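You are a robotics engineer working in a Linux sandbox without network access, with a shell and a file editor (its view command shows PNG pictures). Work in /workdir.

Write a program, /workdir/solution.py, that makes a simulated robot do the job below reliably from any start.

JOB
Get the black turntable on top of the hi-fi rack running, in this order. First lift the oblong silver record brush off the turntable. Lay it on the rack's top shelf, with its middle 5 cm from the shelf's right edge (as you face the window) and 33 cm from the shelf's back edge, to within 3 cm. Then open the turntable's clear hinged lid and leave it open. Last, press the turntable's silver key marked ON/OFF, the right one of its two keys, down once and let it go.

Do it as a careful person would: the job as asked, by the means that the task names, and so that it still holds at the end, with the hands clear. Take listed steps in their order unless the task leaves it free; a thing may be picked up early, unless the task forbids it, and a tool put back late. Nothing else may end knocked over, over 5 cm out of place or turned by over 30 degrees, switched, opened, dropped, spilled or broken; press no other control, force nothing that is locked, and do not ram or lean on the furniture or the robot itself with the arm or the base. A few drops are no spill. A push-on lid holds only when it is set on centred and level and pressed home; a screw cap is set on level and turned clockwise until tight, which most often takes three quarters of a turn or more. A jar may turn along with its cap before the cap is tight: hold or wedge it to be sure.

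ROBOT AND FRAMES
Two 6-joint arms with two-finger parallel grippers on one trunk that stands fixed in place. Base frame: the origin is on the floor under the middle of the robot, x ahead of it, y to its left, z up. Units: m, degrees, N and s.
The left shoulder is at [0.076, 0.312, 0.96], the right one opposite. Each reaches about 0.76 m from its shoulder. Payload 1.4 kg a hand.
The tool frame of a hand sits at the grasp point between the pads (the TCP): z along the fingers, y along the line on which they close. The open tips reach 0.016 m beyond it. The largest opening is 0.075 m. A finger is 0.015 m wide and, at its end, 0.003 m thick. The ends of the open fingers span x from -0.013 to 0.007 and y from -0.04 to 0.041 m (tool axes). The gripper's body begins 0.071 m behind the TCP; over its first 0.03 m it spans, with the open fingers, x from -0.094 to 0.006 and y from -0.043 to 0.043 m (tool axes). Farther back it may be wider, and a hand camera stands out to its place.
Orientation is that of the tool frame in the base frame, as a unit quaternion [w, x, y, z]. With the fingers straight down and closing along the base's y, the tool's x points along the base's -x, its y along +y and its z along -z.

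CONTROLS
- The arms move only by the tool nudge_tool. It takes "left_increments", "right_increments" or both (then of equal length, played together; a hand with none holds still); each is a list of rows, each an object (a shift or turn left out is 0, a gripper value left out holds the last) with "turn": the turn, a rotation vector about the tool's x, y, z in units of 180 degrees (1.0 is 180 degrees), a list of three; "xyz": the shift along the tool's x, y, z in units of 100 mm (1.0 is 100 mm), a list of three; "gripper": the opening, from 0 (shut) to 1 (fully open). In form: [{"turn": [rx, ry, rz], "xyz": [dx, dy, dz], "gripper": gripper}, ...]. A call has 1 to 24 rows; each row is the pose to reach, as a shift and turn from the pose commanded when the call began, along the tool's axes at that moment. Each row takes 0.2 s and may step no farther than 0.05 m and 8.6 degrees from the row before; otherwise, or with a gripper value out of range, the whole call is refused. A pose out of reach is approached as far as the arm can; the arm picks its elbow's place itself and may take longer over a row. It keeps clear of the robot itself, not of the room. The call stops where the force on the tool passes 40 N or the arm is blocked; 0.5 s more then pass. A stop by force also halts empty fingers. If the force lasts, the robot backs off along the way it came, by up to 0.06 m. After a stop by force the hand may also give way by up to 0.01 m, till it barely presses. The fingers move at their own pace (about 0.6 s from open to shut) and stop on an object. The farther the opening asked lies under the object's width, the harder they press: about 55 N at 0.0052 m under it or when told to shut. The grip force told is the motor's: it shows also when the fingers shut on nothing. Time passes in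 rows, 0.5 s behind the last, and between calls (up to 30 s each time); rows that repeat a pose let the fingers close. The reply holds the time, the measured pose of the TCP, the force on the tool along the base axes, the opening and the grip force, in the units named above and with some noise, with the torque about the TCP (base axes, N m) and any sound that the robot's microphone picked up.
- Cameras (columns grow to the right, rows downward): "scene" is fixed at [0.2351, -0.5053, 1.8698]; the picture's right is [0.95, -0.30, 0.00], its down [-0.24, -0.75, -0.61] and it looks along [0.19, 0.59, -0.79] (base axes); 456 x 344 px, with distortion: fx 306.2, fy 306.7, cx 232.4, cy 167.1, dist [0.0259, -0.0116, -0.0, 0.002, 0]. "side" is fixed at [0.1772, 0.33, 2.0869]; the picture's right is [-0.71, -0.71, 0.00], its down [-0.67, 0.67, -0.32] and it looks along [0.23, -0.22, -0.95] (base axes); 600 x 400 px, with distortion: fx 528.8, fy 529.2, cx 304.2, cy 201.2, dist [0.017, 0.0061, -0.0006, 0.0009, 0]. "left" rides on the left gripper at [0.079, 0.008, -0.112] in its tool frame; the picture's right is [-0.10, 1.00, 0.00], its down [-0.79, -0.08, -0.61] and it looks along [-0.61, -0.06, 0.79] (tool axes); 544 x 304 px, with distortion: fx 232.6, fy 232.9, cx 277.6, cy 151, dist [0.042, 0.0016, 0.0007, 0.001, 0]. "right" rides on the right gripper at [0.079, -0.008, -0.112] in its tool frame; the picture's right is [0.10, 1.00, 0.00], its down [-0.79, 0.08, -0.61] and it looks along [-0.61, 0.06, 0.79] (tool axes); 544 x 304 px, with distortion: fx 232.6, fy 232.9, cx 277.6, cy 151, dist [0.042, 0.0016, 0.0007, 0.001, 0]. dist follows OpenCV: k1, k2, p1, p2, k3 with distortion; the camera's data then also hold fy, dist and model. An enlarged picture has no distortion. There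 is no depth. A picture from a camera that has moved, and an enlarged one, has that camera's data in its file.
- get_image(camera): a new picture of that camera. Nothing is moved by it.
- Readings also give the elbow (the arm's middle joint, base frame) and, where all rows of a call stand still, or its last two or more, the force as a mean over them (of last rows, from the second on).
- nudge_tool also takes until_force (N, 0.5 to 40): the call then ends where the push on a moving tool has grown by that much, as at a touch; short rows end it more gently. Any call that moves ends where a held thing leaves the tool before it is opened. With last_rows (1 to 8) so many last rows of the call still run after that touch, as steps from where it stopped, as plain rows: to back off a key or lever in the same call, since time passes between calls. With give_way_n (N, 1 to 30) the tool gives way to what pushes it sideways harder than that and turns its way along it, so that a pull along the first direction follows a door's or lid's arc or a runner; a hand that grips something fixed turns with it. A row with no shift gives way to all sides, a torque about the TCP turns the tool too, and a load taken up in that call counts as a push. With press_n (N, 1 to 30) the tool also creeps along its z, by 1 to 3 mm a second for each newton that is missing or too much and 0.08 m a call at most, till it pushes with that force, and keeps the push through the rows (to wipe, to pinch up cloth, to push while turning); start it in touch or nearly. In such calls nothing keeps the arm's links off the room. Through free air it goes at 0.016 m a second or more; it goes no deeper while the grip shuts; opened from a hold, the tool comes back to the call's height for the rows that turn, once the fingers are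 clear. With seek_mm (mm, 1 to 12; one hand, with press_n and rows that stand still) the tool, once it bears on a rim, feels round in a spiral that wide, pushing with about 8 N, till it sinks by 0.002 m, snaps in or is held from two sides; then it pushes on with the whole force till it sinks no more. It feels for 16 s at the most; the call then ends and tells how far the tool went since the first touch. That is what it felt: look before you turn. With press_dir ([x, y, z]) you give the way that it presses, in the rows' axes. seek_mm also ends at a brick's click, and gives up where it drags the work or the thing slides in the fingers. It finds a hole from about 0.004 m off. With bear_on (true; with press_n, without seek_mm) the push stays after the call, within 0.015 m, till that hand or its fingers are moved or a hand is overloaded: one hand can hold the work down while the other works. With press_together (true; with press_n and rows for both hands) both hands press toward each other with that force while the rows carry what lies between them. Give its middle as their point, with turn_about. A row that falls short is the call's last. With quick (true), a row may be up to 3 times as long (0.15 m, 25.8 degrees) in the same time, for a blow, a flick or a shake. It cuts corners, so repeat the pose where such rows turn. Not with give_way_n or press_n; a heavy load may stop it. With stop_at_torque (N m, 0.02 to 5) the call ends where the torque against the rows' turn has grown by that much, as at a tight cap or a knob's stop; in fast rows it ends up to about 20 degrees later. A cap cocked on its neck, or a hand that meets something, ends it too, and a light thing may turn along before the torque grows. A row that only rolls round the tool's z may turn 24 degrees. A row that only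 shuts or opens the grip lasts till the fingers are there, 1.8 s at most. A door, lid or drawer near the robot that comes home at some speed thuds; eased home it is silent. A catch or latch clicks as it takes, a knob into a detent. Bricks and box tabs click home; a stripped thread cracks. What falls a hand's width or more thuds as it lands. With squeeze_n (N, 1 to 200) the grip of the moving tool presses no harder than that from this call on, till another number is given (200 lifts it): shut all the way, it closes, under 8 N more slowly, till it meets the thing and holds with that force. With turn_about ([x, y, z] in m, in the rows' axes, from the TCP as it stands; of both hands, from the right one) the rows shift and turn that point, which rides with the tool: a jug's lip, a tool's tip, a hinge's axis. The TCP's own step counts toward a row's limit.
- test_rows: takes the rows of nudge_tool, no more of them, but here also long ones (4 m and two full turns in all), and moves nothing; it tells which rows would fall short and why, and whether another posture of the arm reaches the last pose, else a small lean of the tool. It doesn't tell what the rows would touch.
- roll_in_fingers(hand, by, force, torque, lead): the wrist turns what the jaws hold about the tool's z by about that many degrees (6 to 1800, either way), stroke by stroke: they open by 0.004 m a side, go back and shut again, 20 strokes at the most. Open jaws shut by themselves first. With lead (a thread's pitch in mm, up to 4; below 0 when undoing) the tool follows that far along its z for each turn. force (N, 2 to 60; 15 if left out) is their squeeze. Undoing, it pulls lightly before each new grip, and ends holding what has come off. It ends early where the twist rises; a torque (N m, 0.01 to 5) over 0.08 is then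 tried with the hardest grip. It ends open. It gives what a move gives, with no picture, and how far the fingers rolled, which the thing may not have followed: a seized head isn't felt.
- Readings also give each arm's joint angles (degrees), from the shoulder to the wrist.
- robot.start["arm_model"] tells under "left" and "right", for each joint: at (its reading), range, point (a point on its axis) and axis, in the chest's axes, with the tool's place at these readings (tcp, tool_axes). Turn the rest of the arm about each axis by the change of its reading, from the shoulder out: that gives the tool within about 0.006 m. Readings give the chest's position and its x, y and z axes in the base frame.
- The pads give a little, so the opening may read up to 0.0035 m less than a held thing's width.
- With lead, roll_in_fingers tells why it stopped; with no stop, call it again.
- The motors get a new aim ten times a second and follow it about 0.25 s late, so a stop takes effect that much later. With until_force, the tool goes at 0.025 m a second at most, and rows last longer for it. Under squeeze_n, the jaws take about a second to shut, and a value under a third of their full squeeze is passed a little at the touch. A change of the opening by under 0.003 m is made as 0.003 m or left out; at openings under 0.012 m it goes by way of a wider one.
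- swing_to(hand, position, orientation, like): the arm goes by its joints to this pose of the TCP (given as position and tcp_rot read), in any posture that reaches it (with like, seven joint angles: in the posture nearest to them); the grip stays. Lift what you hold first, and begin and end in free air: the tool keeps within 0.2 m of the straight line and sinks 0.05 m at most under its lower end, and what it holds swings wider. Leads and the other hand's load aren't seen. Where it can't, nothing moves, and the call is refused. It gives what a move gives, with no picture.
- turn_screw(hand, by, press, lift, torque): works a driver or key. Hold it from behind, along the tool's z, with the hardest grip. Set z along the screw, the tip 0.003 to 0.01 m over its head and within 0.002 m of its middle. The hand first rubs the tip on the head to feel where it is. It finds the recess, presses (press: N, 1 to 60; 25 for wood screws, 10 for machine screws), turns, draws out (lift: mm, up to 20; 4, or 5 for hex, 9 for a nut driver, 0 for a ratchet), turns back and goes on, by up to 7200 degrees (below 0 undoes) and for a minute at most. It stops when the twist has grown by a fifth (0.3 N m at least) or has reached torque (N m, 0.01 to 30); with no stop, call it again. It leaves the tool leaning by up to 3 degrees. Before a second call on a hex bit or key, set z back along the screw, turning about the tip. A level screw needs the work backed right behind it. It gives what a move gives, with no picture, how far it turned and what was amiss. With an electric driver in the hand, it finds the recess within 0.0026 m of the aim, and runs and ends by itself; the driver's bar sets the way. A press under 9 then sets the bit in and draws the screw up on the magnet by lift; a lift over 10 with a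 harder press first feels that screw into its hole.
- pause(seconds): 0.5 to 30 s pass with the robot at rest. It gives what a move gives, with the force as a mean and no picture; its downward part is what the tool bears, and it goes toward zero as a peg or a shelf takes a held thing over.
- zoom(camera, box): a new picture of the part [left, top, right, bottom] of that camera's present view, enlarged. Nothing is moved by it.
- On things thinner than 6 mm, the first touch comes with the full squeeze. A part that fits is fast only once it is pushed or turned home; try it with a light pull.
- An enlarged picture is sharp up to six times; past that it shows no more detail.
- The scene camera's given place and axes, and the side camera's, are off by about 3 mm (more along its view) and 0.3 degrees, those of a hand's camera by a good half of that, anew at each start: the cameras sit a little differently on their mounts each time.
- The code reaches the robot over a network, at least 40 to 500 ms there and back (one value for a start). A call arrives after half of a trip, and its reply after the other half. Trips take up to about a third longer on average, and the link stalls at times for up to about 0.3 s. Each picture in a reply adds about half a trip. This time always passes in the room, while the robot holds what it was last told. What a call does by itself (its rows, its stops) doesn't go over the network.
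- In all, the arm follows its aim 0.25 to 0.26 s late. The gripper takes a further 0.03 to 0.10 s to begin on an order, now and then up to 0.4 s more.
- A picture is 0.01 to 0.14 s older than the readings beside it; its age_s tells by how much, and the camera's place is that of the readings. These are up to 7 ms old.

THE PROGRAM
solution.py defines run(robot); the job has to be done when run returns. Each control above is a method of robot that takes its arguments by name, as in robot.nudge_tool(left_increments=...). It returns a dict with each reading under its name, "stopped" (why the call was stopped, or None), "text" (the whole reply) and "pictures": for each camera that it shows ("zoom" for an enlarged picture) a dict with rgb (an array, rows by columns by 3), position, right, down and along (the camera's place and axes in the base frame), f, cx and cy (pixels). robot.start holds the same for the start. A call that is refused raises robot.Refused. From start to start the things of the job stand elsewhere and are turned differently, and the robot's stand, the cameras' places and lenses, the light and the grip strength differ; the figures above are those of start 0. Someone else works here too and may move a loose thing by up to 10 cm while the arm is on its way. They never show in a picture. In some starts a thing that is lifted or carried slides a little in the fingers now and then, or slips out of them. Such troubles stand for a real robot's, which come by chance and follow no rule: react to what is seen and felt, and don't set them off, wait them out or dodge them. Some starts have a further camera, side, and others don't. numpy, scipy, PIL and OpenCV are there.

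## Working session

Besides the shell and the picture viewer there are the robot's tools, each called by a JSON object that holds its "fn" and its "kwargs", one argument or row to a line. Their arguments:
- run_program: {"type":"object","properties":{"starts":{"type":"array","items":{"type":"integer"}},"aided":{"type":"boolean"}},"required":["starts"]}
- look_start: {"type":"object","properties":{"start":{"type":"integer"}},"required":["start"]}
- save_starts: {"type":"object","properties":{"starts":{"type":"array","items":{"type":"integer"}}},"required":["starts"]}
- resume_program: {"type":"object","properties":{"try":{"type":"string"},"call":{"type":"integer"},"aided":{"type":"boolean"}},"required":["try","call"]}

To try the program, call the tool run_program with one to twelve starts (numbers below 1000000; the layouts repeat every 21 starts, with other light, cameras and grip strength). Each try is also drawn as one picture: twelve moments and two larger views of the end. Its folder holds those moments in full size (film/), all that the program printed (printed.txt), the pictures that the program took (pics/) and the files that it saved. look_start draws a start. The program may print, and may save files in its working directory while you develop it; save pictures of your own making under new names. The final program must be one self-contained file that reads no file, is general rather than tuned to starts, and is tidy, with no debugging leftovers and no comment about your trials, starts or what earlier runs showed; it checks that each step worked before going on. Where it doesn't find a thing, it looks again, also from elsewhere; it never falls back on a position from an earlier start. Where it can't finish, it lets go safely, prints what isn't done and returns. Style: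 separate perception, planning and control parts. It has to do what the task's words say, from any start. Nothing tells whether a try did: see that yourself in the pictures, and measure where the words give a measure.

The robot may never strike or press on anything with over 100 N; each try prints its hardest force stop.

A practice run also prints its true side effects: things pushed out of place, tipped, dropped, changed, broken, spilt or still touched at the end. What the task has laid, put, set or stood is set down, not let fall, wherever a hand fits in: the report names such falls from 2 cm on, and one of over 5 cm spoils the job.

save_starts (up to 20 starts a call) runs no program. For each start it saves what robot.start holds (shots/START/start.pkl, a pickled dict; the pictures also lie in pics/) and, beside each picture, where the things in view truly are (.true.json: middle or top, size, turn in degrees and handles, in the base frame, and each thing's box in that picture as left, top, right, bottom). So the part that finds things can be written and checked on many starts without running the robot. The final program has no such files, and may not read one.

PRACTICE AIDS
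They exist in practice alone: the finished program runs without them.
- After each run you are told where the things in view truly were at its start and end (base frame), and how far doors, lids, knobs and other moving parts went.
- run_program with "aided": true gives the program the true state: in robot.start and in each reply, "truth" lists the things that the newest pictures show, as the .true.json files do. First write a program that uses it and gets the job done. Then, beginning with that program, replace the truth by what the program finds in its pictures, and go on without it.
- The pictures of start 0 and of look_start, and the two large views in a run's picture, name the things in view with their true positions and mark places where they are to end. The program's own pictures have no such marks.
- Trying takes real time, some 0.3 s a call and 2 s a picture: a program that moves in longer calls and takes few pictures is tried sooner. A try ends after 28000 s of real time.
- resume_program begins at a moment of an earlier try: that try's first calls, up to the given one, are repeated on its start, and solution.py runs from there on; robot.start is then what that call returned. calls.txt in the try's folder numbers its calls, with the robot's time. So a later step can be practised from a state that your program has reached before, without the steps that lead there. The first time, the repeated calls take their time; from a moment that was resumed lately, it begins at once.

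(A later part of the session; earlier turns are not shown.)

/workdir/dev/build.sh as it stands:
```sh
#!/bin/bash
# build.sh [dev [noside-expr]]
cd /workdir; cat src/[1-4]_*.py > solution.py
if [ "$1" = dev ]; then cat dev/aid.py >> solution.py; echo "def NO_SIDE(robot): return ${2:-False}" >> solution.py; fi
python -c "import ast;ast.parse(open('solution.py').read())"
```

{"fn": "resume_program", "kwargs": {
  "try": "022_start2023",
  "call": 134,
  "aided": true
}}

```text
start 2023: the program ran to its end; ended at 767 s after 404 calls; force stops 0; side effects: none; picture: runs/052_start2023/film.png
truly, at the start (base frame, m): carbon record brush middle [0.576, 0.058, 1.062], turned 0.0 degrees; turntable lid middle [0.621, 0.204, 1.028], turned to -0.0 degrees (shut 0.0, open 75.0); black turntable start key middle [0.465, 0.039, 0.98], slid to -0.0 (shut 0.0, open 0.002); brass weight middle [0.465, 0.386, 0.986], turned -90.0 degrees; fir cone middle [0.501, -0.528, 0.967], turned -96.0 degrees; stylus box lid middle [0.509, 0.487, 0.916], turned to -0.0 degrees (shut 0.0, open 105.0); stylus box middle [0.51, 0.487, 0.899], turned -90.0 degrees; red ornament middle [0.45, -0.049, 0.649], turned -90.0 degrees; disc player next key middle [0.448, 0.016, 0.701], slid to -0.0 (shut 0.0, open 0.002); fir cone middle [0.449, -0.655, 0.965], turned 76.0 degrees; right speaker grille middle [0.423, -0.599, 0.639], turned -102.0 degrees; black turntable speed key middle [0.465, 0.079, 0.98], slid to -0.0 (shut 0.0, open 0.002); disc player back key middle [0.448, 0.052, 0.701], slid to -0.0 (shut 0.0, open 0.002); disc player power key middle [0.448, 0.385, 0.675], slid to -0.0 (shut 0.0, open 0.002); right loudspeaker middle [0.541, -0.624, 0.638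], turned -102.0 degrees; disc player stop key middle [0.448, 0.092, 0.701], slid to -0.0 (shut 0.0, open 0.002)
truly, at the end (base frame, m): carbon record brush middle [0.519, -0.088, 0.904], turned 27.0 degrees; turntable lid middle [0.807, 0.204, 1.188], turned to 72.9 degrees (shut 0.0, open 75.0); black turntable start key middle [0.465, 0.039, 0.98], slid to -0.0 (shut 0.0, open 0.002); black turntable speed key middle [0.465, 0.079, 0.98], slid to -0.0 (shut 0.0, open 0.002); black turntable cue lever middle [0.682, 0.024, 0.985], turned to -0.0 degrees (shut 0.0, open 50.0); black turntable middle [0.627, 0.204, 0.952], turned -90.0 degrees; black turntable arm tube middle [0.736, 0.054, 1.022], turned to -0.1 degrees (shut 0.0, open 14.0); black turntable tonearm middle [0.743, 0.054, 1.016], turned to 0.0 degrees (shut 0.0, open 51.0); record middle [0.64, 0.254, 0.995], turned -61.0 degrees; black turntable platter middle [0.64, 0.254, 0.981], turned to 55771.2 degrees (shut 0.0, open 360.0); fir cone middle [0.501, -0.528, 0.967], turned -96.0 degrees; brass weight middle [0.465, 0.386, 0.986], turned -90.0 degrees; disc player stop key middle [0.448, 0.092, 0.701], slid to -0.0 (shut 0.0, open 0.002); disc player pause key middle [0.448, 0.13, 0.701], slid to -0.0 (shut 0.0, open 0.002); disc player play key middle [0.448, 0.17, 0.701], slid to -0.0 (shut 0.0, open 0.002); fir cone middle [0.449, -0.655, 0.965], turned 76.0 degrees
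truly, parts that move: turntable lid turns from 0 (shut) to 75 (open) degrees: -0 at the start, -0 to 72.9 on the way, 72.9 at the end; black turntable start key slides from 0 (shut) to 2 (open) mm: -0 at the start, -0 to 2 on the way, -0 at the end; stylus box lid turns from 0 (shut) to 105 (open) degrees: -0 at the start, -0 to -0 on the way, -0 at the end; disc player next key slides from 0 (shut) to 2 (open) mm: -0 at the start, -0 to -0 on the way, -0 at the end; black turntable speed key slides from 0 (shut) to 2 (open) mm: -0 at the start, -0 to -0 on the way, -0 at the end; disc player back key slides from 0 (shut) to 2 (open) mm: -0 at the start, -0 to -0 on the way, -0 at the end; disc player power key slides from 0 (shut) to 2 (open) mm: -0 at the start, -0 to -0 on the way, -0 at the end; disc player stop key slides from 0 (shut) to 2 (open) mm: -0 at the start, -0 to -0 on the way, -0 at the end
left -10.0 30.0 [-0.17  -0.216  0.985] joint change per cm up [ 0.    0.72 -3.48  2.76  0.    0.  ] dz/dq [ 0.    -0.466 -0.324 -0.077  0.018 -0.   ]
{('c', 1, 'ok'): 30} margin,x,y,F min [11. -7. -3.  5.] max [19. -3.  0. 13.]
```

```bash
cd /workdir; tail -c 60 solution.py
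```

```text
\xe2\xeb\x1cC-G?\xee\xb8Q\xeb\x85\x1e\xb8eu.'
N= 30
WAYS= 0
```

{"fn": "resume_program", "kwargs": {
  "try": "036_start2087",
  "call": 111,
  "aided": true
}}

```text
start 2087: the program ran to its end; ended at 604 s after 403 calls; force stops 0; side effects: none; picture: runs/053_start2087/film.png
truly, at the start (base frame, m): carbon record brush middle [0.554, -0.119, 1.062], turned -45.0 degrees; turntable lid middle [0.654, -0.154, 1.028], turned to -0.0 degrees (shut 0.0, open 75.0); black turntable start key middle [0.427, -0.16, 0.98], slid to -0.0 (shut 0.0, open 0.002); red ornament middle [0.354, -0.211, 0.649], turned -135.0 degrees; black turntable cue lever middle [0.57, -0.324, 0.985], turned to -0.0 degrees (shut 0.0, open 50.0); black turntable speed key middle [0.455, -0.132, 0.98], slid to -0.0 (shut 0.0, open 0.002); brass weight middle [0.672, 0.086, 0.986], turned -135.0 degrees; black turntable arm tube middle [0.629, -0.341, 1.022], turned to -0.1 degrees (shut 0.0, open 14.0); black turntable tonearm middle [0.634, -0.346, 1.016], turned to -0.0 degrees (shut 0.0, open 51.0); fir cone middle [0.619, -0.004, 0.791], turned -131.0 degrees; disc player pause key middle [0.479, -0.083, 0.701], slid to -0.0 (shut 0.0, open 0.002); disc player open key middle [0.543, -0.02, 0.701], slid to -0.0 (shut 0.0, open 0.002); disc player play key middle [0.508, -0.055, 0.701], slid to -0.0 (shut 0.0, open 0.002); stylus box lid middle [0.775, 0.126, 0.916], turned to -0.0 degrees (shut 0.0, open 105.0); black turntable middle [0.658, -0.158, 0.952], turned -135.0 degrees; fir cone middle [0.606, -0.094, 0.79], turned -138.0 degrees
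truly, at the end (base frame, m): carbon record brush middle [0.385, -0.296, 0.904], turned -18.0 degrees; turntable lid middle [0.787, -0.286, 1.188], turned to 73.5 degrees (shut 0.0, open 75.0); black turntable start key middle [0.427, -0.16, 0.98], slid to -0.0 (shut 0.0, open 0.002); black turntable speed key middle [0.455, -0.132, 0.98], slid to -0.0 (shut 0.0, open 0.002); black turntable cue lever middle [0.57, -0.324, 0.985], turned to -0.0 degrees (shut 0.0, open 50.0); black turntable middle [0.658, -0.158, 0.952], turned -135.0 degrees; black turntable arm tube middle [0.629, -0.341, 1.022], turned to -0.1 degrees (shut 0.0, open 14.0); black turntable tonearm middle [0.634, -0.346, 1.016], turned to 0.0 degrees (shut 0.0, open 51.0); record middle [0.703, -0.132, 0.995], turned 127.0 degrees; black turntable platter middle [0.703, -0.132, 0.981], turned to 44378.1 degrees (shut 0.0, open 360.0); fir cone middle [0.606, -0.094, 0.79], turned -138.0 degrees; brass weight middle [0.672, 0.086, 0.986], turned -135.0 degrees; fir cone middle [0.619, -0.004, 0.791], turned -131.0 degrees; disc player pause key middle [0.479, -0.083, 0.701], slid to -0.0 (shut 0.0, open 0.002); disc player play key middle [0.508, -0.055, 0.701], slid to -0.0 (shut 0.0, open 0.002); disc player open key middle [0.543, -0.02, 0.701], slid to -0.0 (shut 0.0, open 0.002)
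truly, parts that move: turntable lid turns from 0 (shut) to 75 (open) degrees: -0 at the start, -0 to 73.5 on the way, 73.5 at the end; black turntable start key slides from 0 (shut) to 2 (open) mm: -0 at the start, -0 to 2 on the way, -0 at the end; black turntable cue lever turns from 0 (shut) to 50 (open) degrees: -0 at the start, -0 to -0 on the way, -0 at the end; black turntable speed key slides from 0 (shut) to 2 (open) mm: -0 at the start, -0 to -0 on the way, -0 at the end; black turntable arm tube turns from 0 (shut) to 14 (open) degrees: -0.1 at the start, -0.1 to -0.1 on the way, -0.1 at the end; black turntable tonearm turns from 0 (shut) to 51 (open) degrees: -0 at the start, -0 to -0 on the way, 0 at the end; disc player pause key slides from 0 (shut) to 2 (open) mm: -0 at the start, -0 to -0 on the way, -0 at the end; disc player open key slides from 0 (shut) to 2 (open) mm: -0 at the start, -0 to -0 on the way, -0 at the end
right 20.0 25.0 [-0.17   -0.218   0.9755] joint change per cm up [ 0.    0.24 -2.6   2.36  0.    0.  ] dz/dq [ 0.    -0.372 -0.294 -0.042  0.022 -0.   ]
{('c', 1, 'ok'): 30} margin,x,y,F min [11. -4. -6.  8.] max [14. -2. -3. 14.]
```

{"fn": "resume_program", "kwargs": {
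  "try": "028_start2028",
  "call": 110,
  "aided": true
}}

```text
start 2028: the program ran to its end; ended at 620 s after 404 calls; force stops 0; side effects: none; picture: runs/054_start2028/film.png
truly, at the start (base frame, m): carbon record brush middle [0.533, 0.176, 1.062], turned 0.0 degrees; turntable lid middle [0.571, 0.254, 1.028], turned to -0.0 degrees (shut 0.0, open 75.0); black turntable start key middle [0.415, 0.089, 0.98], slid to -0.0 (shut 0.0, open 0.002); brass weight middle [0.415, 0.436, 0.986], turned -90.0 degrees; stylus box lid middle [0.459, 0.537, 0.916], turned to -0.0 degrees (shut 0.0, open 105.0); stylus box middle [0.46, 0.537, 0.899], turned -90.0 degrees; right speaker grille middle [0.373, -0.549, 0.639], turned -102.0 degrees; right loudspeaker middle [0.491, -0.574, 0.638], turned -102.0 degrees; red ornament middle [0.4, 0.001, 0.649], turned -90.0 degrees; black turntable speed key middle [0.415, 0.129, 0.98], slid to -0.0 (shut 0.0, open 0.002); record middle [0.59, 0.304, 0.995], turned -90.0 degrees; black turntable platter middle [0.59, 0.304, 0.981], turned to -0.0 degrees (shut 0.0, open 360.0); disc player power key middle [0.398, 0.435, 0.675], slid to -0.0 (shut 0.0, open 0.002); disc player next key middle [0.398, 0.066, 0.701], slid to -0.0 (shut 0.0, open 0.002); disc tray middle [0.491, 0.375, 0.726], slid to 0.0 (shut 0.0, open 0.15); black turntable middle [0.577, 0.254, 0.952], turned -90.0 degrees
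truly, at the end (base frame, m): carbon record brush middle [0.465, -0.051, 0.904], turned 15.0 degrees; turntable lid middle [0.755, 0.254, 1.187], turned to 72.4 degrees (shut 0.0, open 75.0); black turntable start key middle [0.415, 0.089, 0.98], slid to -0.0 (shut 0.0, open 0.002); black turntable speed key middle [0.415, 0.129, 0.98], slid to -0.0 (shut 0.0, open 0.002); fir cone middle [0.451, -0.478, 0.967], turned -96.0 degrees; black turntable cue lever middle [0.632, 0.074, 0.985], turned to -0.0 degrees (shut 0.0, open 50.0); black turntable middle [0.577, 0.254, 0.952], turned -90.0 degrees; black turntable arm tube middle [0.686, 0.104, 1.022], turned to -0.1 degrees (shut 0.0, open 14.0); black turntable tonearm middle [0.693, 0.104, 1.016], turned to 0.0 degrees (shut 0.0, open 51.0); record middle [0.59, 0.304, 0.995], turned -140.0 degrees; black turntable platter middle [0.59, 0.304, 0.981], turned to 46490.3 degrees (shut 0.0, open 360.0); fir cone middle [0.399, -0.605, 0.965], turned 76.0 degrees; brass weight middle [0.415, 0.436, 0.986], turned -90.0 degrees; disc player pause key middle [0.398, 0.18, 0.701], slid to -0.0 (shut 0.0, open 0.002); disc player play key middle [0.398, 0.22, 0.701], slid to -0.0 (shut 0.0, open 0.002); disc player open key middle [0.398, 0.27, 0.701], slid to -0.0 (shut 0.0, open 0.002)
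truly, parts that move: turntable lid turns from 0 (shut) to 75 (open) degrees: -0 at the start, -0 to 72.4 on the way, 72.4 at the end; black turntable start key slides from 0 (shut) to 2 (open) mm: -0 at the start, -0 to 2 on the way, -0 at the end; stylus box lid turns from 0 (shut) to 105 (open) degrees: -0 at the start, -0 to -0 on the way, -0 at the end; black turntable speed key slides from 0 (shut) to 2 (open) mm: -0 at the start, -0 to -0 on the way, -0 at the end; black turntable platter turns from 0 (shut) to 360 (open) degrees: -0 at the start, -0 to 46490.3 on the way, 46490.3 at the end; disc player power key slides from 0 (shut) to 2 (open) mm: -0 at the start, -0 to -0 on the way, -0 at the end; disc player next key slides from 0 (shut) to 2 (open) mm: -0 at the start, -0 to -0 on the way, -0 at the end; disc tray slides from 0 (shut) to 150 (open) mm: 0 at the start, 0 to 0 on the way, 0 at the end
left 0.0 25.0 [-0.1685 -0.2155  0.979 ] joint change per cm up [ 0.    0.33 -2.75  2.42  0.    0.  ] dz/dq [ 0.    -0.398 -0.304 -0.053  0.015 -0.   ]
{('c', 1, 'ok'): 30} margin,x,y,F min [13. -7. -1.  6.] max [17. -2.  4. 13.]
```

```bash
cd /workdir && dev/build.sh && cp solution.py dev/final_v5.py && diff dev/final_v4.py solution.py | grep -c '^[<>]'; wc -l solution.py; awk 'length>120' solution.py | wc -l; grep -nE "pickle|truth|open\(" solution.py
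```

```text
35
1398 solution.py
0
```

```bash
cd /workdir && cat > dev/check.py <<'E'
import glob,re,sys,os
for d in sorted(glob.glob('/workdir/runs/'+sys.argv[1])):
    c=[l.split()[-1] for l in open(d+'/calls.txt') if l.strip()]
    s=''.join({'nudge_tool':'n','get_image':'g','zoom':'z','pause':'p'}.get(x,'?') for x in c)
    hands=' '.join(f[:3]+f[4].upper() for f in sorted(os.listdir(d+'/pics')) if re.search(r'(left|right)\.png',f) and f[:3]!='000')
    print(d[-4:],'key attempts (calls; 6 = one push)',[len(m) for m in re.findall(r'gng(n+)zzp',s)],'|',hands,'|',[l for l in open(d+'/printed.txt').read().split('\n') if l and not l.startswith('Done')])
E
cmp solution.py dev/final_v5.py && echo final
```

```text
final
```

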